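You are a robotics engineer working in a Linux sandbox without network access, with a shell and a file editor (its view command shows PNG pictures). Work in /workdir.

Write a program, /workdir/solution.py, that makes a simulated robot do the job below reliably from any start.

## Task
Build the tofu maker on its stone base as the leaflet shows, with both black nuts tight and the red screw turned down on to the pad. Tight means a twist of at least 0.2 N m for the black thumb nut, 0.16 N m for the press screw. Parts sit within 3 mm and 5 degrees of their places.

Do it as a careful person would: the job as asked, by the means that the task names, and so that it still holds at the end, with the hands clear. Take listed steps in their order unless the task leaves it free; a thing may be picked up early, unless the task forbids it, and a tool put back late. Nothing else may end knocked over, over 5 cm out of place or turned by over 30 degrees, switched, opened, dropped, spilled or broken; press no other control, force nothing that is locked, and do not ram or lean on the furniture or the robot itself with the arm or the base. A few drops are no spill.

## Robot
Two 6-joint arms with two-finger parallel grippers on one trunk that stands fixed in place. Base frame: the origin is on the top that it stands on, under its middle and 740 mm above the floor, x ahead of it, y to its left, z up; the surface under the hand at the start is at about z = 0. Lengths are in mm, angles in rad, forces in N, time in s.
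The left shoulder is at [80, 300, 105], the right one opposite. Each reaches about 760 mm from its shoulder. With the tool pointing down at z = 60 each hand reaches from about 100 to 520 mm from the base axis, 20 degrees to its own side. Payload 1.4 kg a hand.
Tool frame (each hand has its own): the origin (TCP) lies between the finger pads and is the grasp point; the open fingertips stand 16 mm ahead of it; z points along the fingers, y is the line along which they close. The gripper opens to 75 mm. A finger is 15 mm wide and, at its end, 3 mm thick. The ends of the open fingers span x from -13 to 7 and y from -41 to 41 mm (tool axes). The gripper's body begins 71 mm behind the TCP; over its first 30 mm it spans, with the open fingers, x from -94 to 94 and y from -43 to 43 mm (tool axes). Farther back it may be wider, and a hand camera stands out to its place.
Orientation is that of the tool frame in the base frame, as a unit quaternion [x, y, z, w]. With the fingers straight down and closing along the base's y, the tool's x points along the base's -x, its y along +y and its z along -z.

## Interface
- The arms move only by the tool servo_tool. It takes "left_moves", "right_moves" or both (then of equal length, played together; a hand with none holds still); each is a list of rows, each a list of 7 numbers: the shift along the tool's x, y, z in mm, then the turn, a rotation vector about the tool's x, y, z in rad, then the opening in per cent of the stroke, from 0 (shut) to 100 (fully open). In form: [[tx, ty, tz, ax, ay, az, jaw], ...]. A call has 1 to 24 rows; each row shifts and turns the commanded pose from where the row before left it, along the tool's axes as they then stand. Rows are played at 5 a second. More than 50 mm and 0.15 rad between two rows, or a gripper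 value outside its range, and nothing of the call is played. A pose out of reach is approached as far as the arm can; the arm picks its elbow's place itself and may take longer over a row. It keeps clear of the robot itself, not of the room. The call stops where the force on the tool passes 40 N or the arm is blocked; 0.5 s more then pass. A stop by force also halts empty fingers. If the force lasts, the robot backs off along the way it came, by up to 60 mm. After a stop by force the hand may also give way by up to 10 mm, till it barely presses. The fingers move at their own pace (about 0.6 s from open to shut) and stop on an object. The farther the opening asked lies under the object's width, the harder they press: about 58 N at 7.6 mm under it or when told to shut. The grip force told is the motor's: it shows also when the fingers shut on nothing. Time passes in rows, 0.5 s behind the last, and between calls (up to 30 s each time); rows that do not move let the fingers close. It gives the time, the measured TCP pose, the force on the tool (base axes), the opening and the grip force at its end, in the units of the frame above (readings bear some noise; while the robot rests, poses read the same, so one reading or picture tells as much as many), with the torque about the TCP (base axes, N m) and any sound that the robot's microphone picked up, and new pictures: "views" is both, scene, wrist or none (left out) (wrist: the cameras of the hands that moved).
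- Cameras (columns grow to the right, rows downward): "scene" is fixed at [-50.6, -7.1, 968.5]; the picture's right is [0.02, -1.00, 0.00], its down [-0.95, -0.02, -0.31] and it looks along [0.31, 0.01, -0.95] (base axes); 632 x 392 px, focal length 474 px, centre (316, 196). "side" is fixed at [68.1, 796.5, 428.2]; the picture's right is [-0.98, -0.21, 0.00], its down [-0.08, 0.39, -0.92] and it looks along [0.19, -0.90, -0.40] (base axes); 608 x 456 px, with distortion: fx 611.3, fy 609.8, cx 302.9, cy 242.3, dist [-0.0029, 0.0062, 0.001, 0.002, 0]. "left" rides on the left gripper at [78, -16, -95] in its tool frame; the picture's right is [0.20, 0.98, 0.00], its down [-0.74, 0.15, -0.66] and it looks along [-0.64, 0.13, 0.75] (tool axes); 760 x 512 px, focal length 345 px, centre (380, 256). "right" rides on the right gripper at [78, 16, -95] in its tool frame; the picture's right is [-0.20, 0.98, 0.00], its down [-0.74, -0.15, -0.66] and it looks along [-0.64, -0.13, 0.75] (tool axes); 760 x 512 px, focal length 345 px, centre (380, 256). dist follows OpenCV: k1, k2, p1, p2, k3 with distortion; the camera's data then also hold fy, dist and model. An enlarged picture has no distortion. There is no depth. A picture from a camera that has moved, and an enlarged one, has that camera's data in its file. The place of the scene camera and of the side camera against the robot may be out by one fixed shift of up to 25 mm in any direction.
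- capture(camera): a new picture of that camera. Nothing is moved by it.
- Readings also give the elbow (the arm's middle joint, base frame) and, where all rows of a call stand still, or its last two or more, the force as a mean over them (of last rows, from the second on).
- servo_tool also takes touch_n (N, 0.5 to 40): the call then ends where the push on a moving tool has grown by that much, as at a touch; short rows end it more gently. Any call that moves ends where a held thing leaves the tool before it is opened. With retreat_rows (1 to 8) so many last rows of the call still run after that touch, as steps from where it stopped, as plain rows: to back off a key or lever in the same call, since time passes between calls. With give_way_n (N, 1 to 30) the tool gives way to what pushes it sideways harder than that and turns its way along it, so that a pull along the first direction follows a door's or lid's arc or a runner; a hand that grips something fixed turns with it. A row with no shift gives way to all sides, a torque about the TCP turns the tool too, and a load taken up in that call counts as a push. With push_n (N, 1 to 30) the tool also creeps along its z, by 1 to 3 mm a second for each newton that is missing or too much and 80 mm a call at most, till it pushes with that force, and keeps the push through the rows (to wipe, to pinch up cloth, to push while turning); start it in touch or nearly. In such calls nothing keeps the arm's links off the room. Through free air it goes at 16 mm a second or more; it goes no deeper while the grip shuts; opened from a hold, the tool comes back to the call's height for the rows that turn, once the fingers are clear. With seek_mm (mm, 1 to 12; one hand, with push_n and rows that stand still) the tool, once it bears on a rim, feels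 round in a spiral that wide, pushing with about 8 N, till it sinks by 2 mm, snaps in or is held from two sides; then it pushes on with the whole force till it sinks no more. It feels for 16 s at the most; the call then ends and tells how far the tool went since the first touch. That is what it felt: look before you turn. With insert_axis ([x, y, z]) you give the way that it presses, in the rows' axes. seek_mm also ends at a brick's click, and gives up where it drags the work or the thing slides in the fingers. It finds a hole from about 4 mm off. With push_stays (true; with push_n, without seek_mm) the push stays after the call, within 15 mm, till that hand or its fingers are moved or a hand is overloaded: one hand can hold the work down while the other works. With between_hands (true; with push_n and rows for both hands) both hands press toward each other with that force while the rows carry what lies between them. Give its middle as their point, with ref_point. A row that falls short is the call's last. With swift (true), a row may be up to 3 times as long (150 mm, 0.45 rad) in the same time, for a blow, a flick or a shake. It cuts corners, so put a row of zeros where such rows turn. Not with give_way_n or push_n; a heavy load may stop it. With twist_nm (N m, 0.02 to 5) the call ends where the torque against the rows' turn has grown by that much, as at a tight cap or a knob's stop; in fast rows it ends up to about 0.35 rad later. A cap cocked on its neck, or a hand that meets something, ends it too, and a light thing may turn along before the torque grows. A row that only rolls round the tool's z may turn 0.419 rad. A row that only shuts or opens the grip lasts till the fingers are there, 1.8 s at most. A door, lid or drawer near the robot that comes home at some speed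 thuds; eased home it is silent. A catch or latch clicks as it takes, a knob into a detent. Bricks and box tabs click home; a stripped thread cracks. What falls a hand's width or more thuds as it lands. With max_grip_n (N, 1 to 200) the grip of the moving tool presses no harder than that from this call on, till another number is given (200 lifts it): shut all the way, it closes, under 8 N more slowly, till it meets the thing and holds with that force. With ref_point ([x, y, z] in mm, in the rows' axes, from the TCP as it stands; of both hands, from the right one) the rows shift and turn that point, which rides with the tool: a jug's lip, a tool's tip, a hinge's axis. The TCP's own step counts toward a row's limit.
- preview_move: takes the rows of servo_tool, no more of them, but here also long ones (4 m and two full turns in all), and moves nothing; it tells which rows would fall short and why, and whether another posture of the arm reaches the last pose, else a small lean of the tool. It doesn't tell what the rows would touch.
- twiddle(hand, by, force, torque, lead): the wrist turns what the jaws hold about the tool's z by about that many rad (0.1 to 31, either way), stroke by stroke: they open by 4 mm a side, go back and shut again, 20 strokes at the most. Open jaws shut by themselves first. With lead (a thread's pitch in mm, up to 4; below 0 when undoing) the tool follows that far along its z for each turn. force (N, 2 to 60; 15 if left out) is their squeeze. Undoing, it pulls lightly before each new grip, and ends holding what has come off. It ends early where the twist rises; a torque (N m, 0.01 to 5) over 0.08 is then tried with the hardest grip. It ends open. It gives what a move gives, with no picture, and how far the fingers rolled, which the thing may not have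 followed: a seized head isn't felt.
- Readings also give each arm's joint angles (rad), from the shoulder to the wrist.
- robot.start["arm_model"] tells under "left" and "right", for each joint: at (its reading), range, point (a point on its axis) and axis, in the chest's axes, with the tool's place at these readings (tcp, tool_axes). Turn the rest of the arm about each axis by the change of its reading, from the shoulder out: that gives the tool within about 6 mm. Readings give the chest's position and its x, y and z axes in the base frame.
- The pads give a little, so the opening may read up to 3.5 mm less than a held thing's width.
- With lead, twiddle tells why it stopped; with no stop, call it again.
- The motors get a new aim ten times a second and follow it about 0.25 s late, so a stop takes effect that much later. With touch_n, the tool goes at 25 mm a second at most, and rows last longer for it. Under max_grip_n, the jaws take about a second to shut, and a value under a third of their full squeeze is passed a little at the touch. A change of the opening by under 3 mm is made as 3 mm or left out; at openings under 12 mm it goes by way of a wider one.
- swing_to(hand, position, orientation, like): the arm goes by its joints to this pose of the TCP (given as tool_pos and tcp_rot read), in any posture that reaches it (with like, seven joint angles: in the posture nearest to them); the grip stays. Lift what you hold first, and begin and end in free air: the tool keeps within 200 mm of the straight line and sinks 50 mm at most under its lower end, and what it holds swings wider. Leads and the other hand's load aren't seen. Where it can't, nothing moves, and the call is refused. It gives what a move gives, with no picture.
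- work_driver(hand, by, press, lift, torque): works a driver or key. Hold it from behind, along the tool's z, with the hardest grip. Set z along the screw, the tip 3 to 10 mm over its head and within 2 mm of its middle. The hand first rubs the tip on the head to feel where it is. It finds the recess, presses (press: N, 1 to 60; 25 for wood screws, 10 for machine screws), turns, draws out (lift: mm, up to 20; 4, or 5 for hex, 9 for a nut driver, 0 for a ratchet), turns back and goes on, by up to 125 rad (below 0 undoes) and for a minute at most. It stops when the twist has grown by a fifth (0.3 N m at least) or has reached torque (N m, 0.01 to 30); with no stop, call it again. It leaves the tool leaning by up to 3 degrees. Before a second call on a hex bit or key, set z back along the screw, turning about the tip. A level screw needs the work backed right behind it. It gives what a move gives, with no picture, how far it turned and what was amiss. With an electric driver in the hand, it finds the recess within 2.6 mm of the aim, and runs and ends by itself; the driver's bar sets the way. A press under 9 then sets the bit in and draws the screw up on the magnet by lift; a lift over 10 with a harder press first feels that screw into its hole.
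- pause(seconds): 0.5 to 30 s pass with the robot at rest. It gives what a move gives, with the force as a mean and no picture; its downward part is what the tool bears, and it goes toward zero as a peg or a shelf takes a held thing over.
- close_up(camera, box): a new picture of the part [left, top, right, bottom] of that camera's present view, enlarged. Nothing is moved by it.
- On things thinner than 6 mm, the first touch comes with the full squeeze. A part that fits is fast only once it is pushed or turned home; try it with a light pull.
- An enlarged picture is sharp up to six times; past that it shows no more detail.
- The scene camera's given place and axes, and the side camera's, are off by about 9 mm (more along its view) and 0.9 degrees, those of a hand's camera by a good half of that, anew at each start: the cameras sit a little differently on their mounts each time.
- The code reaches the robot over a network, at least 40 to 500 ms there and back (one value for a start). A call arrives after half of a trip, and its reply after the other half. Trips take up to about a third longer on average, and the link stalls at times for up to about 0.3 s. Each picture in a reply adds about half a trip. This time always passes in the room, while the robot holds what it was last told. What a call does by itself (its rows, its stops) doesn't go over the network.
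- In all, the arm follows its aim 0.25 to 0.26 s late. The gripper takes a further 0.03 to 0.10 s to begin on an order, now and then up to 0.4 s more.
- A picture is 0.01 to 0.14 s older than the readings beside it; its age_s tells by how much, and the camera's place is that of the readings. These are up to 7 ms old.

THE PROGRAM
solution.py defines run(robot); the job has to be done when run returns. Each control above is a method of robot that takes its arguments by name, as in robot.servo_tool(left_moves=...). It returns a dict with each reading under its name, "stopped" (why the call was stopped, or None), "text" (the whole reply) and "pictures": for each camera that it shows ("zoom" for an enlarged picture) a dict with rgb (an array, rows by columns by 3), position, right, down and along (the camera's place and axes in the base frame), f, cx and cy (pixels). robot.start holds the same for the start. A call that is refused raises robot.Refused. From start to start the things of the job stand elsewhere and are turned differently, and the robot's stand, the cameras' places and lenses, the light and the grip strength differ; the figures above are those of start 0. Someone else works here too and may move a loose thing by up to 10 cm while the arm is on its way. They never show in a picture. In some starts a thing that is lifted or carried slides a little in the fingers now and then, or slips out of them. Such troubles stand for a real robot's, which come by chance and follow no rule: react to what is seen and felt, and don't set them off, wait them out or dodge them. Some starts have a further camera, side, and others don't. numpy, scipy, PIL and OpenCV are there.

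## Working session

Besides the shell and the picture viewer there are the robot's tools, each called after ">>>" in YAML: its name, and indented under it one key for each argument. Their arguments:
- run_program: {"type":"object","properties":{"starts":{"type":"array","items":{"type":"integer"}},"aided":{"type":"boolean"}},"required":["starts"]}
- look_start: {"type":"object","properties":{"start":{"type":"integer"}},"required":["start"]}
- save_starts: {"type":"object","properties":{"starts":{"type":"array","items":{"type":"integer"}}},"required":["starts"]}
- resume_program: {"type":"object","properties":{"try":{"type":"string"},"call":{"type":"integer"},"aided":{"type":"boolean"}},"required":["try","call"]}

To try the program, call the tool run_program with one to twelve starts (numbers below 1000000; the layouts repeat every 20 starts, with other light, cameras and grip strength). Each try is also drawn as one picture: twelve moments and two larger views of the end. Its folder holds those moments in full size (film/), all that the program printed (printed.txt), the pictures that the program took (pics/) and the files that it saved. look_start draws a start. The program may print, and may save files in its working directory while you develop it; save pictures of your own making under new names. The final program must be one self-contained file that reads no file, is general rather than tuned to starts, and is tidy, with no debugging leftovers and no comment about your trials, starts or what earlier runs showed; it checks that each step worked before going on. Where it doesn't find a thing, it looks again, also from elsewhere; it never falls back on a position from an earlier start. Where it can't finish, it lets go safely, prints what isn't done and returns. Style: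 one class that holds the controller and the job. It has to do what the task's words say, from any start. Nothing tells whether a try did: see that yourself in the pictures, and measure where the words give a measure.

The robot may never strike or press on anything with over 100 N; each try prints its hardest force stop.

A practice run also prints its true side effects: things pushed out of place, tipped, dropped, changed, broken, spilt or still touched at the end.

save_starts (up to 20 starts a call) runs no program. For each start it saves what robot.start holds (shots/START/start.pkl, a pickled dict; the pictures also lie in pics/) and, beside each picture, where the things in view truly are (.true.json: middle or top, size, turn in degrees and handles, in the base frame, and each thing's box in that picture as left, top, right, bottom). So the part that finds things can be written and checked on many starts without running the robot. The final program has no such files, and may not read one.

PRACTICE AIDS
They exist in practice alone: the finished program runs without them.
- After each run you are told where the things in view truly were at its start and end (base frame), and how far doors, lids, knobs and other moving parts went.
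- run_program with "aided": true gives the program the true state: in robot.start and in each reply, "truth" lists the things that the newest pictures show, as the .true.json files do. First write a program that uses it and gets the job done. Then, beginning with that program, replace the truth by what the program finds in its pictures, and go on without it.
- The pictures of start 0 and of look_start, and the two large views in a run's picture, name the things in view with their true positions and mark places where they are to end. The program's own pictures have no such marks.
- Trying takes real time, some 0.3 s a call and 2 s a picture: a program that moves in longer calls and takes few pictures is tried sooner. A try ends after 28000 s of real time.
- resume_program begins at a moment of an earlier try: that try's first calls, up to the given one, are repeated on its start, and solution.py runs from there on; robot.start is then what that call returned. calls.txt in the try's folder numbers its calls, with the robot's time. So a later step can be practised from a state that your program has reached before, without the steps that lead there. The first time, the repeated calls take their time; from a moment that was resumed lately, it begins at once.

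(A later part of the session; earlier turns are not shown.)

>>> run_program:
  starts: [340,341,342,343,344,345,346,347,348,349,350,351]

```text
start 340: the program ran to its end; ended at 1513 s after 610 calls; force stops 0; side effects: none; picture: runs/053_start340/film.png
truly, at the start (base frame, mm): tofu maker base middle [345.0, 143.0, 88.0], turned -88.0 degrees; drain plate middle [265.0, -114.0, 6.0], turned -78.0 degrees; long mould wall middle [397.0, -263.0, 40.0], turned -8.0 degrees; short mould wall middle [409.0, -176.0, 40.0], turned -8.0 degrees; long mould wall middle [391.0, -306.0, 40.0], turned -8.0 degrees; short mould wall middle [403.0, -219.0, 40.0], turned -8.0 degrees; pressing board middle [181.0, 194.0, 20.0], turned -127.0 degrees; pressure pad middle [187.0, -120.0, 8.0], turned -113.0 degrees; cross beam middle [461.0, 176.0, 10.0], turned -91.0 degrees; black thumb nut middle [340.0, -32.0, 8.0], turned -119.0 degrees; black thumb nut middle [424.0, -75.0, 8.0], turned -83.0 degrees; press screw middle [293.0, 334.0, 41.0], turned -129.0 degrees; drying rack middle [400.0, -241.0, 10.0], turned -8.0 degrees; screw stand middle [293.0, 334.0, 16.0], turned -129.0 degrees; green leaf glass middle [305.0, 460.0, 38.0], turned -90.0 degrees; amber tea flask middle [210.0, 460.0, 33.0], turned -90.0 degrees
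truly, at the end (base frame, mm): tofu maker base middle [345.0, 143.0, 88.0], turned -88.0 degrees; drain plate middle [345.0, 144.0, 38.0], turned -88.0 degrees; long mould wall middle [308.0, 143.0, 62.0], turned 92.0 degrees; short mould wall middle [343.0, 204.0, 62.0], turned -178.0 degrees; long mould wall middle [382.0, 145.0, 62.0], turned 92.0 degrees; short mould wall middle [347.0, 82.0, 62.0], turned -179.0 degrees; pressing board middle [344.0, 143.0, 100.0], turned -88.0 degrees; pressure pad middle [345.0, 142.0, 120.0], turned -126.0 degrees; cross beam middle [345.0, 143.0, 152.0], turned -89.0 degrees; black thumb nut middle [342.0, 251.0, 170.0], turned 43.0 degrees; black thumb nut middle [348.0, 35.0, 170.0], turned -49.0 degrees; press screw middle [345.0, 143.0, 163.0], turned -34.0 degrees; green leaf glass middle [305.0, 460.0, 38.0], turned -90.0 degrees; amber tea flask middle [210.0, 460.0, 33.0], turned -90.0 degrees; screw stand middle [292.0, 334.0, 16.0], turned -129.0 degrees; pale upper shelf middle [270.0, 552.0, 7.0], turned 0.0 degrees
The tofu maker is built.

start 341: the program ran to its end; ended at 1727 s after 675 calls; force stops 0; side effects: none; picture: runs/053_start341/film.png
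truly, at the start (base frame, mm): tofu maker base middle [331.0, 126.0, 88.0], turned -90.0 degrees; drain plate middle [260.0, -80.0, 6.0], turned -102.0 degrees; long mould wall middle [324.0, -277.0, 40.0], turned -2.0 degrees; short mould wall middle [327.0, -189.0, 40.0], turned -2.0 degrees; long mould wall middle [323.0, -321.0, 40.0], turned -2.0 degrees; short mould wall middle [325.0, -233.0, 40.0], turned -2.0 degrees; pressing board middle [185.0, 210.0, 20.0], turned -74.0 degrees; pressure pad middle [181.0, -17.0, 8.0], turned -82.0 degrees; cross beam middle [449.0, 133.0, 10.0], turned -89.0 degrees; black thumb nut middle [405.0, -52.0, 8.0], turned -109.0 degrees; black thumb nut middle [456.0, -91.0, 8.0], turned -97.0 degrees; press screw middle [365.0, 339.0, 41.0], turned -98.0 degrees; screw stand middle [365.0, 339.0, 16.0], turned -98.0 degrees; drying rack middle [325.0, -255.0, 10.0], turned -2.0 degrees; green leaf glass middle [305.0, 460.0, 38.0], turned -90.0 degrees; amber tea flask middle [210.0, 460.0, 33.0], turned -90.0 degrees
truly, at the end (base frame, mm): tofu maker base middle [331.0, 126.0, 88.0], turned -90.0 degrees; drain plate middle [331.0, 126.0, 38.0], turned -90.0 degrees; long mould wall middle [294.0, 127.0, 62.0], turned 90.0 degrees; short mould wall middle [330.0, 187.0, 62.0], turned 180.0 degrees; long mould wall middle [368.0, 126.0, 62.0], turned 90.0 degrees; short mould wall middle [331.0, 65.0, 62.0], turned 180.0 degrees; pressing board middle [331.0, 127.0, 100.0], turned -90.0 degrees; pressure pad middle [330.0, 127.0, 120.0], turned -102.0 degrees; cross beam middle [330.0, 126.0, 152.0], turned -90.0 degrees; black thumb nut middle [331.0, 234.0, 170.0], turned -91.0 degrees; black thumb nut middle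 [330.0, 18.0, 170.0], turned -81.0 degrees; press screw middle [330.0, 126.0, 163.0], turned -48.0 degrees; green leaf glass middle [305.0, 460.0, 38.0], turned -90.0 degrees; amber tea flask middle [210.0, 460.0, 33.0], turned -90.0 degrees; pale upper shelf middle [270.0, 552.0, 7.0], turned 0.0 degrees; drying rack middle [325.0, -255.0, 10.0], turned -1.0 degrees
The tofu maker is built.

start 342: the program ran to its end; ended at 1797 s after 661 calls; force stops 0; side effects: none; picture: runs/053_start342/film.png
truly, at the start (base frame, mm): tofu maker base middle [334.0, 134.0, 88.0], turned -97.0 degrees; drain plate middle [248.0, -87.0, 6.0], turned -92.0 degrees; long mould wall middle [237.0, -268.0, 40.0], turned -7.0 degrees; short mould wall middle [249.0, -181.0, 40.0], turned -7.0 degrees; long mould wall middle [232.0, -311.0, 40.0], turned -7.0 degrees; short mould wall middle [243.0, -224.0, 40.0], turned -7.0 degrees; pressing board middle [161.0, 127.0, 20.0], turned -105.0 degrees; pressure pad middle [147.0, -17.0, 8.0], turned -107.0 degrees; cross beam middle [447.0, 130.0, 10.0], turned -90.0 degrees; black thumb nut middle [425.0, -68.0, 8.0], turned -66.0 degrees; black thumb nut middle [312.0, -48.0, 8.0], turned -81.0 degrees; press screw middle [354.0, 335.0, 41.0], turned -100.0 degrees; screw stand middle [354.0, 335.0, 16.0], turned -100.0 degrees; drying rack middle [240.0, -246.0, 10.0], turned -7.0 degrees; green leaf glass middle [305.0, 460.0, 38.0], turned -90.0 degrees; amber tea flask middle [210.0, 460.0, 33.0], turned -90.0 degrees
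truly, at the end (base frame, mm): tofu maker base middle [334.0, 134.0, 88.0], turned -97.0 degrees; drain plate middle [334.0, 134.0, 38.0], turned 83.0 degrees; long mould wall middle [297.0, 139.0, 62.0], turned 82.0 degrees; short mould wall middle [342.0, 194.0, 62.0], turned 173.0 degrees; long mould wall middle [371.0, 129.0, 62.0], turned -98.0 degrees; short mould wall middle [326.0, 74.0, 62.0], turned 172.0 degrees; pressing board middle [335.0, 135.0, 100.0], turned 83.0 degrees; pressure pad middle [334.0, 135.0, 120.0], turned -113.0 degrees; cross beam middle [333.0, 134.0, 152.0], turned -97.0 degrees; black thumb nut middle [321.0, 27.0, 170.0], turned -83.0 degrees; black thumb nut middle [348.0, 241.0, 170.0], turned -60.0 degrees; press screw middle [333.0, 134.0, 163.0], turned -56.0 degrees; green leaf glass middle [305.0, 460.0, 38.0], turned -90.0 degrees; amber tea flask middle [210.0, 460.0, 33.0], turned -90.0 degrees; screw stand middle [353.0, 336.0, 16.0], turned -100.0 degrees; pale upper shelf middle [270.0, 552.0, 7.0], turned 0.0 degrees
a pose is out of the left arm's reach; trying again
The tofu maker is built.

start 343: the program ran to its end; ended at 1608 s after 611 calls; force stops 0; side effects: none; picture: runs/053_start343/film.png
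truly, at the start (base frame, mm): tofu maker base middle [333.0, 131.0, 88.0], turned -97.0 degrees; drain plate middle [301.0, -75.0, 6.0], turned -85.0 degrees; long mould wall middle [254.0, -268.0, 40.0], turned -15.0 degrees; short mould wall middle [277.0, -183.0, 40.0], turned -15.0 degrees; long mould wall middle [242.0, -310.0, 40.0], turned -15.0 degrees; short mould wall middle [265.0, -226.0, 40.0], turned -15.0 degrees; pressing board middle [178.0, 110.0, 20.0], turned -113.0 degrees; pressure pad middle [210.0, -69.0, 8.0], turned -61.0 degrees; cross beam middle [457.0, 112.0, 10.0], turned -94.0 degrees; black thumb nut middle [437.0, -67.0, 8.0], turned -83.0 degrees; black thumb nut middle [374.0, -72.0, 8.0], turned -103.0 degrees; press screw middle [292.0, 353.0, 41.0], turned -67.0 degrees; screw stand middle [292.0, 353.0, 16.0], turned -67.0 degrees; drying rack middle [259.0, -247.0, 10.0], turned -15.0 degrees; green leaf glass middle [305.0, 460.0, 38.0], turned -90.0 degrees; amber tea flask middle [210.0, 460.0, 33.0], turned -90.0 degrees
truly, at the end (base frame, mm): tofu maker base middle [333.0, 131.0, 88.0], turned -97.0 degrees; drain plate middle [332.0, 131.0, 38.0], turned -98.0 degrees; long mould wall middle [295.0, 136.0, 62.0], turned 83.0 degrees; short mould wall middle [340.0, 192.0, 62.0], turned 172.0 degrees; long mould wall middle [369.0, 126.0, 62.0], turned 82.0 degrees; short mould wall middle [324.0, 71.0, 62.0], turned 172.0 degrees; pressing board middle [332.0, 132.0, 100.0], turned -97.0 degrees; pressure pad middle [331.0, 131.0, 120.0], turned 174.0 degrees; cross beam middle [332.0, 131.0, 152.0], turned -97.0 degrees; black thumb nut middle [319.0, 24.0, 170.0], turned -70.0 degrees; black thumb nut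 middle [346.0, 238.0, 170.0], turned -42.0 degrees; press screw middle [332.0, 131.0, 163.0], turned -96.0 degrees; green leaf glass middle [305.0, 460.0, 38.0], turned -90.0 degrees; amber tea flask middle [210.0, 460.0, 33.0], turned -90.0 degrees; screw stand middle [292.0, 353.0, 16.0], turned -67.0 degrees; pale upper shelf middle [270.0, 552.0, 7.0], turned 0.0 degrees
The tofu maker is built.

start 344: the program ran to its end; ended at 1936 s after 689 calls; force stops 0; side effects: none; picture: runs/053_start344/film.png
truly, at the start (base frame, mm): tofu maker base middle [341.0, 132.0, 88.0], turned -89.0 degrees; drain plate middle [271.0, -80.0, 6.0], turned -90.0 degrees; long mould wall middle [234.0, -258.0, 40.0], turned 0.0 degrees; short mould wall middle [234.0, -170.0, 40.0], turned 0.0 degrees; long mould wall middle [234.0, -302.0, 40.0], turned 0.0 degrees; short mould wall middle [234.0, -214.0, 40.0], turned 0.0 degrees; pressing board middle [169.0, 125.0, 20.0], turned -80.0 degrees; pressure pad middle [180.0, -81.0, 8.0], turned -117.0 degrees; cross beam middle [447.0, 130.0, 10.0], turned -90.0 degrees; black thumb nut middle [427.0, -30.0, 8.0], turned -98.0 degrees; black thumb nut middle [422.0, -100.0, 8.0], turned -70.0 degrees; press screw middle [176.0, 264.0, 41.0], turned -110.0 degrees; green leaf glass middle [305.0, 460.0, 38.0], turned -90.0 degrees; drying rack middle [234.0, -236.0, 10.0], turned 0.0 degrees; screw stand middle [176.0, 264.0, 16.0], turned -110.0 degrees; amber tea flask middle [210.0, 460.0, 33.0], turned -90.0 degrees
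truly, at the end (base frame, mm): tofu maker base middle [341.0, 132.0, 88.0], turned -89.0 degrees; drain plate middle [341.0, 132.0, 38.0], turned 91.0 degrees; long mould wall middle [304.0, 132.0, 62.0], turned 91.0 degrees; short mould wall middle [340.0, 193.0, 62.0], turned -179.0 degrees; long mould wall middle [378.0, 133.0, 62.0], turned 91.0 degrees; short mould wall middle [341.0, 71.0, 62.0], turned -179.0 degrees; pressing board middle [341.0, 132.0, 100.0], turned -89.0 degrees; pressure pad middle [341.0, 133.0, 120.0], turned -130.0 degrees; cross beam middle [341.0, 132.0, 152.0], turned -89.0 degrees; black thumb nut middle [339.0, 240.0, 170.0], turned -24.0 degrees; black thumb nut middle [343.0, 24.0, 170.0], turned -50.0 degrees; press screw middle [341.0, 132.0, 163.0], turned -89.0 degrees; green leaf glass middle [305.0, 460.0, 38.0], turned -90.0 degrees; amber tea flask middle [210.0, 460.0, 33.0], turned -90.0 degrees; pale upper shelf middle [270.0, 552.0, 7.0], turned 0.0 degrees; drying rack middle [234.0, -236.0, 10.0], turned 0.0 degrees
the nut is not seen where it was; trying again
The tofu maker is built.

start 345: the program ran to its end; ended at 1525 s after 632 calls; force stops 0; side effects: none; picture: runs/053_start345/film.png
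truly, at the start (base frame, mm): tofu maker base middle [329.0, 131.0, 88.0], turned -95.0 degrees; drain plate middle [216.0, -99.0, 6.0], turned -104.0 degrees; long mould wall middle [395.0, -271.0, 40.0], turned 4.0 degrees; short mould wall middle [390.0, -183.0, 40.0], turned 4.0 degrees; long mould wall middle [398.0, -315.0, 40.0], turned 4.0 degrees; short mould wall middle [393.0, -227.0, 40.0], turned 4.0 degrees; pressing board middle [164.0, 146.0, 20.0], turned -62.0 degrees; pressure pad middle [133.0, -47.0, 8.0], turned -73.0 degrees; cross beam middle [452.0, 125.0, 10.0], turned -91.0 degrees; black thumb nut middle [414.0, -57.0, 8.0], turned -60.0 degrees; black thumb nut middle [332.0, -41.0, 8.0], turned -61.0 degrees; press screw middle [223.0, 342.0, 41.0], turned -123.0 degrees; drying rack middle [394.0, -249.0, 10.0], turned 4.0 degrees; screw stand middle [223.0, 342.0, 16.0], turned -123.0 degrees; green leaf glass middle [305.0, 460.0, 38.0], turned -90.0 degrees; amber tea flask middle [210.0, 460.0, 33.0], turned -90.0 degrees
truly, at the end (base frame, mm): tofu maker base middle [329.0, 131.0, 88.0], turned -95.0 degrees; drain plate middle [328.0, 131.0, 38.0], turned -95.0 degrees; long mould wall middle [291.0, 133.0, 62.0], turned 85.0 degrees; short mould wall middle [333.0, 191.0, 62.0], turned 175.0 degrees; long mould wall middle [365.0, 127.0, 62.0], turned 85.0 degrees; short mould wall middle [323.0, 70.0, 62.0], turned 175.0 degrees; pressing board middle [328.0, 131.0, 100.0], turned -94.0 degrees; pressure pad middle [328.0, 131.0, 120.0], turned -66.0 degrees; cross beam middle [329.0, 130.0, 152.0], turned -95.0 degrees; black thumb nut middle [320.0, 23.0, 170.0], turned -56.0 degrees; black thumb nut middle [337.0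, 239.0, 170.0], turned 32.0 degrees; press screw middle [329.0, 130.0, 163.0], turned -167.0 degrees; green leaf glass middle [305.0, 460.0, 38.0], turned -90.0 degrees; amber tea flask middle [210.0, 460.0, 33.0], turned -90.0 degrees; screw stand middle [222.0, 341.0, 16.0], turned -123.0 degrees; pale upper shelf middle [270.0, 552.0, 7.0], turned 0.0 degrees
The tofu maker is built.

start 346: the program ran to its end; ended at 1745 s after 760 calls; force stops 0; side effects: none; picture: runs/053_start346/film.png
truly, at the start (base frame, mm): tofu maker base middle [339.0, 141.0, 88.0], turned -94.0 degrees; drain plate middle [293.0, -84.0, 6.0], turned -87.0 degrees; long mould wall middle [243.0, -269.0, 40.0], turned -13.0 degrees; short mould wall middle [262.0, -183.0, 40.0], turned -13.0 degrees; long mould wall middle [233.0, -312.0, 40.0], turned -13.0 degrees; short mould wall middle [253.0, -226.0, 40.0], turned -13.0 degrees; pressing board middle [191.0, 89.0, 20.0], turned -114.0 degrees; pressure pad middle [172.0, -58.0, 8.0], turned -62.0 degrees; cross beam middle [460.0, 119.0, 10.0], turned -88.0 degrees; black thumb nut middle [377.0, -52.0, 8.0], turned -106.0 degrees; black thumb nut middle [430.0, -124.0, 8.0], turned -107.0 degrees; press screw middle [176.0, 263.0, 41.0], turned -60.0 degrees; drying rack middle [248.0, -247.0, 10.0], turned -13.0 degrees; green leaf glass middle [305.0, 460.0, 38.0], turned -90.0 degrees; screw stand middle [176.0, 263.0, 16.0], turned -60.0 degrees; amber tea flask middle [210.0, 460.0, 33.0], turned -90.0 degrees
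truly, at the end (base frame, mm): tofu maker base middle [339.0, 141.0, 88.0], turned -94.0 degrees; drain plate middle [340.0, 141.0, 38.0], turned 86.0 degrees; long mould wall middle [303.0, 143.0, 62.0], turned -93.0 degrees; short mould wall middle [343.0, 202.0, 62.0], turned 177.0 degrees; long mould wall middle [376.0, 139.0, 62.0], turned 87.0 degrees; short mould wall middle [336.0, 80.0, 62.0], turned 176.0 degrees; pressing board middle [340.0, 140.0, 100.0], turned 86.0 degrees; pressure pad middle [339.0, 140.0, 120.0], turned -9.0 degrees; cross beam middle [339.0, 141.0, 152.0], turned -94.0 degrees; black thumb nut middle [346.0, 249.0, 170.0], turned -88.0 degrees; black thumb nut middle [332.0, 33.0, 170.0], turned -68.0 degrees; press screw middle [339.0, 141.0, 163.0], turned -28.0 degrees; green leaf glass middle [305.0, 460.0, 38.0], turned -90.0 degrees; amber tea flask middle [210.0, 460.0, 33.0], turned -90.0 degrees; pale upper shelf middle [270.0, 552.0, 7.0], turned 0.0 degrees; drying rack middle [248.0, -248.0, 10.0], turned -13.0 degrees
the long wall slipped out of the left hand; trying again
The tofu maker is built.

start 347: the program ran to its end; ended at 1640 s after 615 calls; force stops 0; side effects: none; picture: runs/053_start347/film.png
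truly, at the start (base frame, mm): tofu maker base middle [332.0, 128.0, 88.0], turned -93.0 degrees; drain plate middle [212.0, -36.0, 6.0], turned -87.0 degrees; long mould wall middle [333.0, -264.0, 40.0], turned 14.0 degrees; short mould wall middle [312.0, -179.0, 40.0], turned 14.0 degrees; long mould wall middle [344.0, -307.0, 40.0], turned 14.0 degrees; short mould wall middle [323.0, -222.0, 40.0], turned 14.0 degrees; pressing board middle [180.0, 185.0, 20.0], turned -84.0 degrees; pressure pad middle [118.0, 33.0, 8.0], turned -74.0 degrees; cross beam middle [444.0, 194.0, 10.0], turned -94.0 degrees; black thumb nut middle [451.0, -52.0, 8.0], turned -78.0 degrees; black thumb nut middle [339.0, -42.0, 8.0], turned -101.0 degrees; press screw middle [362.0, 341.0, 41.0], turned -102.0 degrees; screw stand middle [362.0, 341.0, 16.0], turned -102.0 degrees; drying rack middle [328.0, -243.0, 10.0], turned 14.0 degrees; green leaf glass middle [305.0, 460.0, 38.0], turned -90.0 degrees; tofu maker leaflet middle [595.0, -125.0, 133.0], turned -89.0 degrees
truly, at the end (base frame, mm): tofu maker base middle [332.0, 128.0, 88.0], turned -93.0 degrees; drain plate middle [332.0, 127.0, 38.0], turned -93.0 degrees; long mould wall middle [295.0, 130.0, 62.0], turned 87.0 degrees; short mould wall middle [335.0, 189.0, 62.0], turned 177.0 degrees; long mould wall middle [368.0, 125.0, 62.0], turned 87.0 degrees; short mould wall middle [328.0, 67.0, 62.0], turned 177.0 degrees; pressing board middle [332.0, 128.0, 100.0], turned 87.0 degrees; pressure pad middle [332.0, 128.0, 120.0], turned -14.0 degrees; cross beam middle [331.0, 127.0, 152.0], turned -93.0 degrees; black thumb nut middle [327.0, 20.0, 170.0], turned -78.0 degrees; black thumb nut middle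 [337.0, 235.0, 170.0], turned 12.0 degrees; press screw middle [331.0, 127.0, 163.0], turned -47.0 degrees; green leaf glass middle [305.0, 460.0, 38.0], turned -90.0 degrees; amber tea flask middle [210.0, 460.0, 33.0], turned -90.0 degrees; screw stand middle [362.0, 340.0, 16.0], turned -102.0 degrees; pale upper shelf middle [270.0, 552.0, 7.0], turned 0.0 degrees
The tofu maker is built.

start 348: the program ran to its end; ended at 1486 s after 614 calls; force stops 0; side effects: none; picture: runs/053_start348/film.png
truly, at the start (base frame, mm): tofu maker base middle [332.0, 145.0, 88.0], turned -97.0 degrees; drain plate middle [187.0, -85.0, 6.0], turned -72.0 degrees; long mould wall middle [367.0, -253.0, 40.0], turned 3.0 degrees; short mould wall middle [363.0, -165.0, 40.0], turned 3.0 degrees; long mould wall middle [369.0, -297.0, 40.0], turned 3.0 degrees; short mould wall middle [365.0, -209.0, 40.0], turned 3.0 degrees; pressing board middle [194.0, 75.0, 20.0], turned -100.0 degrees; pressure pad middle [90.0, 27.0, 8.0], turned -67.0 degrees; cross beam middle [447.0, 130.0, 10.0], turned -90.0 degrees; black thumb nut middle [321.0, -47.0, 8.0], turned -72.0 degrees; black thumb nut middle [380.0, -84.0, 8.0], turned -56.0 degrees; press screw middle [402.0, 341.0, 41.0], turned -83.0 degrees; screw stand middle [402.0, 341.0, 16.0], turned -83.0 degrees; drying rack middle [366.0, -231.0, 10.0], turned 3.0 degrees; green leaf glass middle [305.0, 460.0, 38.0], turned -90.0 degrees; amber tea flask middle [210.0, 460.0, 33.0], turned -90.0 degrees
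truly, at the end (base frame, mm): tofu maker base middle [331.0, 145.0, 88.0], turned -97.0 degrees; drain plate middle [331.0, 145.0, 38.0], turned -97.0 degrees; long mould wall middle [294.0, 149.0, 62.0], turned -97.0 degrees; short mould wall middle [338.0, 206.0, 62.0], turned -7.0 degrees; long mould wall middle [368.0, 140.0, 62.0], turned -97.0 degrees; short mould wall middle [323.0, 84.0, 62.0], turned 173.0 degrees; pressing board middle [331.0, 144.0, 100.0], turned 83.0 degrees; pressure pad middle [332.0, 144.0, 120.0], turned 123.0 degrees; cross beam middle [331.0, 145.0, 152.0], turned -97.0 degrees; black thumb nut middle [344.0, 252.0, 170.0], turned -45.0 degrees; black thumb nut middle [319.0, 38.0, 170.0], turned -29.0 degrees; press screw middle [331.0, 145.0, 163.0], turned -44.0 degrees; green leaf glass middle [305.0, 460.0, 38.0], turned -90.0 degrees; amber tea flask middle [210.0, 460.0, 33.0], turned -90.0 degrees; pale upper shelf middle [270.0, 552.0, 7.0], turned 0.0 degrees; screw stand middle [399.0, 340.0, 16.0], turned -84.0 degrees
The tofu maker is built.

start 349: the program ran to its end; ended at 1512 s after 637 calls; force stops 0; side effects: none; picture: runs/053_start349/film.png
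truly, at the start (base frame, mm): tofu maker base middle [338.0, 152.0, 88.0], turned -92.0 degrees; drain plate middle [282.0, -81.0, 6.0], turned -93.0 degrees; long mould wall middle [239.0, -274.0, 40.0], turned -2.0 degrees; short mould wall middle [242.0, -186.0, 40.0], turned -2.0 degrees; long mould wall middle [237.0, -318.0, 40.0], turned -2.0 degrees; short mould wall middle [241.0, -230.0, 40.0], turned -2.0 degrees; pressing board middle [181.0, 135.0, 20.0], turned -115.0 degrees; pressure pad middle [214.0, -44.0, 8.0], turned -57.0 degrees; cross beam middle [450.0, 112.0, 10.0], turned -91.0 degrees; black thumb nut middle [420.0, -72.0, 8.0], turned -83.0 degrees; black thumb nut middle [359.0, -55.0, 8.0], turned -69.0 degrees; press screw middle [292.0, 348.0, 41.0], turned -118.0 degrees; screw stand middle [292.0, 348.0, 16.0], turned -118.0 degrees; drying rack middle [240.0, -252.0, 10.0], turned -2.0 degrees; green leaf glass middle [305.0, 460.0, 38.0], turned -90.0 degrees; amber tea flask middle [210.0, 460.0, 33.0], turned -90.0 degrees
truly, at the end (base frame, mm): tofu maker base middle [337.0, 152.0, 88.0], turned -92.0 degrees; drain plate middle [337.0, 152.0, 38.0], turned -92.0 degrees; long mould wall middle [300.0, 154.0, 62.0], turned -92.0 degrees; short mould wall middle [339.0, 213.0, 62.0], turned 178.0 degrees; long mould wall middle [374.0, 151.0, 62.0], turned 88.0 degrees; short mould wall middle [335.0, 92.0, 62.0], turned 178.0 degrees; pressing board middle [336.0, 152.0, 100.0], turned -92.0 degrees; pressure pad middle [337.0, 152.0, 120.0], turned -75.0 degrees; cross beam middle [337.0, 153.0, 152.0], turned -92.0 degrees; black thumb nut middle [333.0, 44.0, 170.0], turned -52.0 degrees; black thumb nut middle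 [341.0, 260.0, 170.0], turned -11.0 degrees; press screw middle [337.0, 153.0, 163.0], turned -43.0 degrees; green leaf glass middle [305.0, 460.0, 38.0], turned -90.0 degrees; amber tea flask middle [210.0, 460.0, 33.0], turned -90.0 degrees; screw stand middle [291.0, 347.0, 16.0], turned -118.0 degrees; pale upper shelf middle [270.0, 552.0, 7.0], turned 0.0 degrees
The tofu maker is built.

start 350: the program ran to its end; ended at 1732 s after 722 calls; force stops 0; side effects: none; picture: runs/053_start350/film.png
truly, at the start (base frame, mm): tofu maker base middle [349.0, 130.0, 88.0], turned -90.0 degrees; drain plate middle [224.0, -18.0, 6.0], turned -90.0 degrees; long mould wall middle [316.0, -269.0, 40.0], turned 5.0 degrees; short mould wall middle [307.0, -182.0, 40.0], turned 5.0 degrees; long mould wall middle [320.0, -313.0, 40.0], turned 5.0 degrees; short mould wall middle [311.0, -226.0, 40.0], turned 5.0 degrees; pressing board middle [216.0, 187.0, 20.0], turned -84.0 degrees; pressure pad middle [160.0, -8.0, 8.0], turned -70.0 degrees; cross beam middle [447.0, 130.0, 10.0], turned -90.0 degrees; black thumb nut middle [439.0, -38.0, 8.0], turned -86.0 degrees; black thumb nut middle [293.0, -69.0, 8.0], turned -81.0 degrees; press screw middle [329.0, 346.0, 41.0], turned -76.0 degrees; screw stand middle [329.0, 346.0, 16.0], turned -76.0 degrees; drying rack middle [313.0, -248.0, 10.0], turned 5.0 degrees; green leaf glass middle [305.0, 460.0, 38.0], turned -90.0 degrees; amber tea flask middle [210.0, 460.0, 33.0], turned -90.0 degrees
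truly, at the end (base frame, mm): tofu maker base middle [348.0, 130.0, 88.0], turned -90.0 degrees; drain plate middle [348.0, 131.0, 38.0], turned -91.0 degrees; long mould wall middle [311.0, 130.0, 62.0], turned 89.0 degrees; short mould wall middle [349.0, 191.0, 62.0], turned 180.0 degrees; long mould wall middle [385.0, 130.0, 62.0], turned 89.0 degrees; short mould wall middle [348.0, 69.0, 62.0], turned 179.0 degrees; pressing board middle [348.0, 130.0, 100.0], turned -90.0 degrees; pressure pad middle [348.0, 130.0, 120.0], turned -85.0 degrees; cross beam middle [348.0, 131.0, 152.0], turned -90.0 degrees; black thumb nut middle [349.0, 238.0, 170.0], turned -83.0 degrees; black thumb nut middle [348.0, 22.0, 170.0], turned -48.0 degrees; press screw middle [348.0, 131.0, 163.0], turned 169.0 degrees; green leaf glass middle [305.0, 460.0, 38.0], turned -90.0 degrees; amber tea flask middle [208.0, 464.0, 33.0], turned -86.0 degrees; screw stand middle [327.0, 346.0, 16.0], turned -76.0 degrees; pale upper shelf middle [270.0, 552.0, 7.0], turned 0.0 degrees
the screw slipped out of the left hand; trying again
The tofu maker is built.

start 351: the program ran to its end; ended at 1653 s after 602 calls; force stops 0; side effects: none; picture: runs/053_start351/film.png
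truly, at the start (base frame, mm): tofu maker base middle [339.0, 149.0, 88.0], turned -89.0 degrees; drain plate middle [301.0, -72.0, 6.0], turned -82.0 degrees; long mould wall middle [279.0, -270.0, 40.0], turned 12.0 degrees; short mould wall middle [261.0, -184.0, 40.0], turned 12.0 degrees; long mould wall middle [288.0, -313.0, 40.0], turned 12.0 degrees; short mould wall middle [270.0, -227.0, 40.0], turned 12.0 degrees; pressing board middle [166.0, 137.0, 20.0], turned -115.0 degrees; pressure pad middle [154.0, -35.0, 8.0], turned -121.0 degrees; cross beam middle [448.0, 153.0, 10.0], turned -88.0 degrees; black thumb nut middle [449.0, -19.0, 8.0], turned -80.0 degrees; black thumb nut middle [404.0, -91.0, 8.0], turned -82.0 degrees; press screw middle [240.0, 328.0, 41.0], turned -83.0 degrees; drying rack middle [275.0, -249.0, 10.0], turned 12.0 degrees; screw stand middle [239.0, 328.0, 16.0], turned -83.0 degrees; green leaf glass middle [305.0, 460.0, 38.0], turned -90.0 degrees; amber tea flask middle [210.0, 460.0, 33.0], turned -90.0 degrees
truly, at the end (base frame, mm): tofu maker base middle [339.0, 149.0, 88.0], turned -89.0 degrees; drain plate middle [338.0, 149.0, 38.0], turned -89.0 degrees; long mould wall middle [302.0, 148.0, 62.0], turned 91.0 degrees; short mould wall middle [337.0, 209.0, 62.0], turned -179.0 degrees; long mould wall middle [376.0, 149.0, 62.0], turned 91.0 degrees; short mould wall middle [341.0, 87.0, 62.0], turned -179.0 degrees; pressing board middle [338.0, 148.0, 100.0], turned -89.0 degrees; pressure pad middle [338.0, 149.0, 120.0], turned -133.0 degrees; cross beam middle [338.0, 150.0, 152.0], turned -89.0 degrees; black thumb nut middle [337.0, 257.0, 170.0], turned -59.0 degrees; black thumb nut middle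 [341.0, 41.0, 170.0], turned -40.0 degrees; press screw middle [338.0, 150.0, 163.0], turned -103.0 degrees; green leaf glass middle [305.0, 460.0, 38.0], turned -90.0 degrees; amber tea flask middle [210.0, 460.0, 33.0], turned -90.0 degrees; screw stand middle [239.0, 328.0, 16.0], turned -83.0 degrees; pale upper shelf middle [270.0, 552.0, 7.0], turned 0.0 degrees
The tofu maker is built.
```

```bash
cd /workdir && cmp solution.py runs/053_start350/solution.py && echo "solution.py is the file that ran"
python3 - <<'E'
import numpy as np
# true end poses (x, y, yaw) from the reply: base, plate, long, short, long, short, board, pad, beam, nut, nut, screw
T={340:"345 143 -88;345 144 -88;308 143 92;343 204 -178;382 145 92;347 82 -179;344 143 -88;345 142;345 143 -89;342 251;348 35;345 143",
341:"331 126 -90;331 126 -90;294 127 90;330 187 180;368 126 90;331 65 180;331 127 -90;330 127;330 126 -90;331 234;330 18;330 126",
342:"334 134 -97;334 134 83;297 139 82;342 194 173;371 129 -98;326 74 172;335 135 83;334 135;333 134 -97;321 27;348 241;333 134",
343:"333 131 -97;332 131 -98;295 136 83;340 192 172;369 126 82;324 71 172;332 132 -97;331 131;332 131 -97;319 24;346 238;332 131",
344:"341 132 -89;341 132 91;304 132 91;340 193 -179;378 133 91;341 71 -179;341 132 -89;341 133;341 132 -89;339 240;343 24;341 132",
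345:"329 131 -95;328 131 -95;291 133 85;333 191 175;365 127 85;323 70 175;328 131 -94;328 131;329 130 -95;320 23;337 239;329 130",
346:"339 141 -94;340 141 86;303 143 -93;343 202 177;376 139 87;336 80 176;340 140 86;339 140;339 141 -94;346 249;332 33;339 141",
347:"332 128 -93;332 127 -93;295 130 87;335 189 177;368 125 87;328 67 177;332 128 87;332 128;331 127 -93;327 20;337 235;331 127",
348:"331 145 -97;331 145 -97;294 149 -97;338 206 -7;368 140 -97;323 84 173;331 144 83;332 144;331 145 -97;344 252;319 38;331 145",
349:"337 152 -92;337 152 -92;300 154 -92;339 213 178;374 151 88;335 92 178;336 152 -92;337 152;337 153 -92;333 44;341 260;337 153",
350:"348 130 -90;348 131 -91;311 130 89;349 191 180;385 130 89;348 69 179;348 130 -90;348 130;348 131 -90;349 238;348 22;348 131",
351:"339 149 -89;338 149 -89;302 148 91;337 209 -179;376 149 91;341 87 -179;338 148 -89;338 149;338 150 -89;337 257;341 41;338 150"}
want=[(0,0,0),(0,37,0),(61,0,90),(0,37,0),(61,0,90),(0,0,0),(0,0,0),(0,0,0),(108,0,0),(108,0,0),(0,0,0)]
for k,s in T.items():
    b,*p=[list(map(float,e.split())) for e in s.split(';')]; a=np.radians(b[2]); R=np.array([[np.cos(a),np.sin(a)],[-np.sin(a),np.cos(a)]])
    d=[np.hypot(*(np.abs(R@(np.array(q[:2])-b[:2]))-w[:2])) for q,w in zip(p,want)]
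    r=[abs((q[2]-b[2]-w[2]+90)%180-90) for q,w in zip(p,want) if len(q)>2]
    print(k,'worst %.1f mm %.0f deg'%(max(d),max(r)))
E
```

```text
solution.py is the file that ran
340 worst 1.3 mm 1 deg
341 worst 1.4 mm 0 deg
342 worst 1.4 mm 1 deg
343 worst 2.0 mm 1 deg
344 worst 1.1 mm 0 deg
345 worst 1.7 mm 1 deg
346 worst 1.4 mm 1 deg
347 worst 1.4 mm 0 deg
348 worst 1.4 mm 0 deg
349 worst 1.0 mm 0 deg
350 worst 1.0 mm 1 deg
351 worst 1.4 mm 0 deg
```

View /workdir/runs/053_start350/film.png

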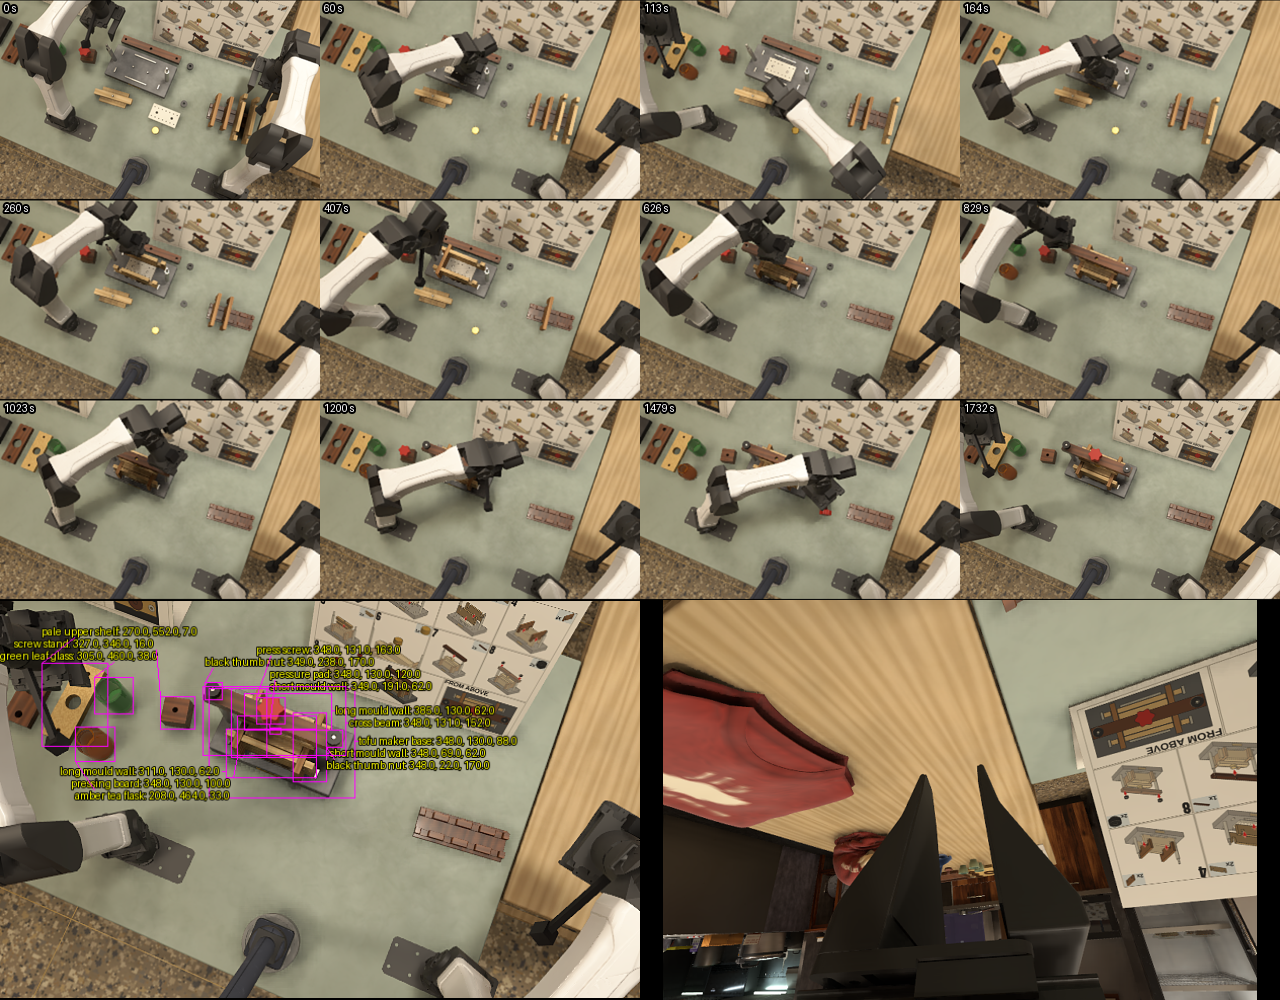

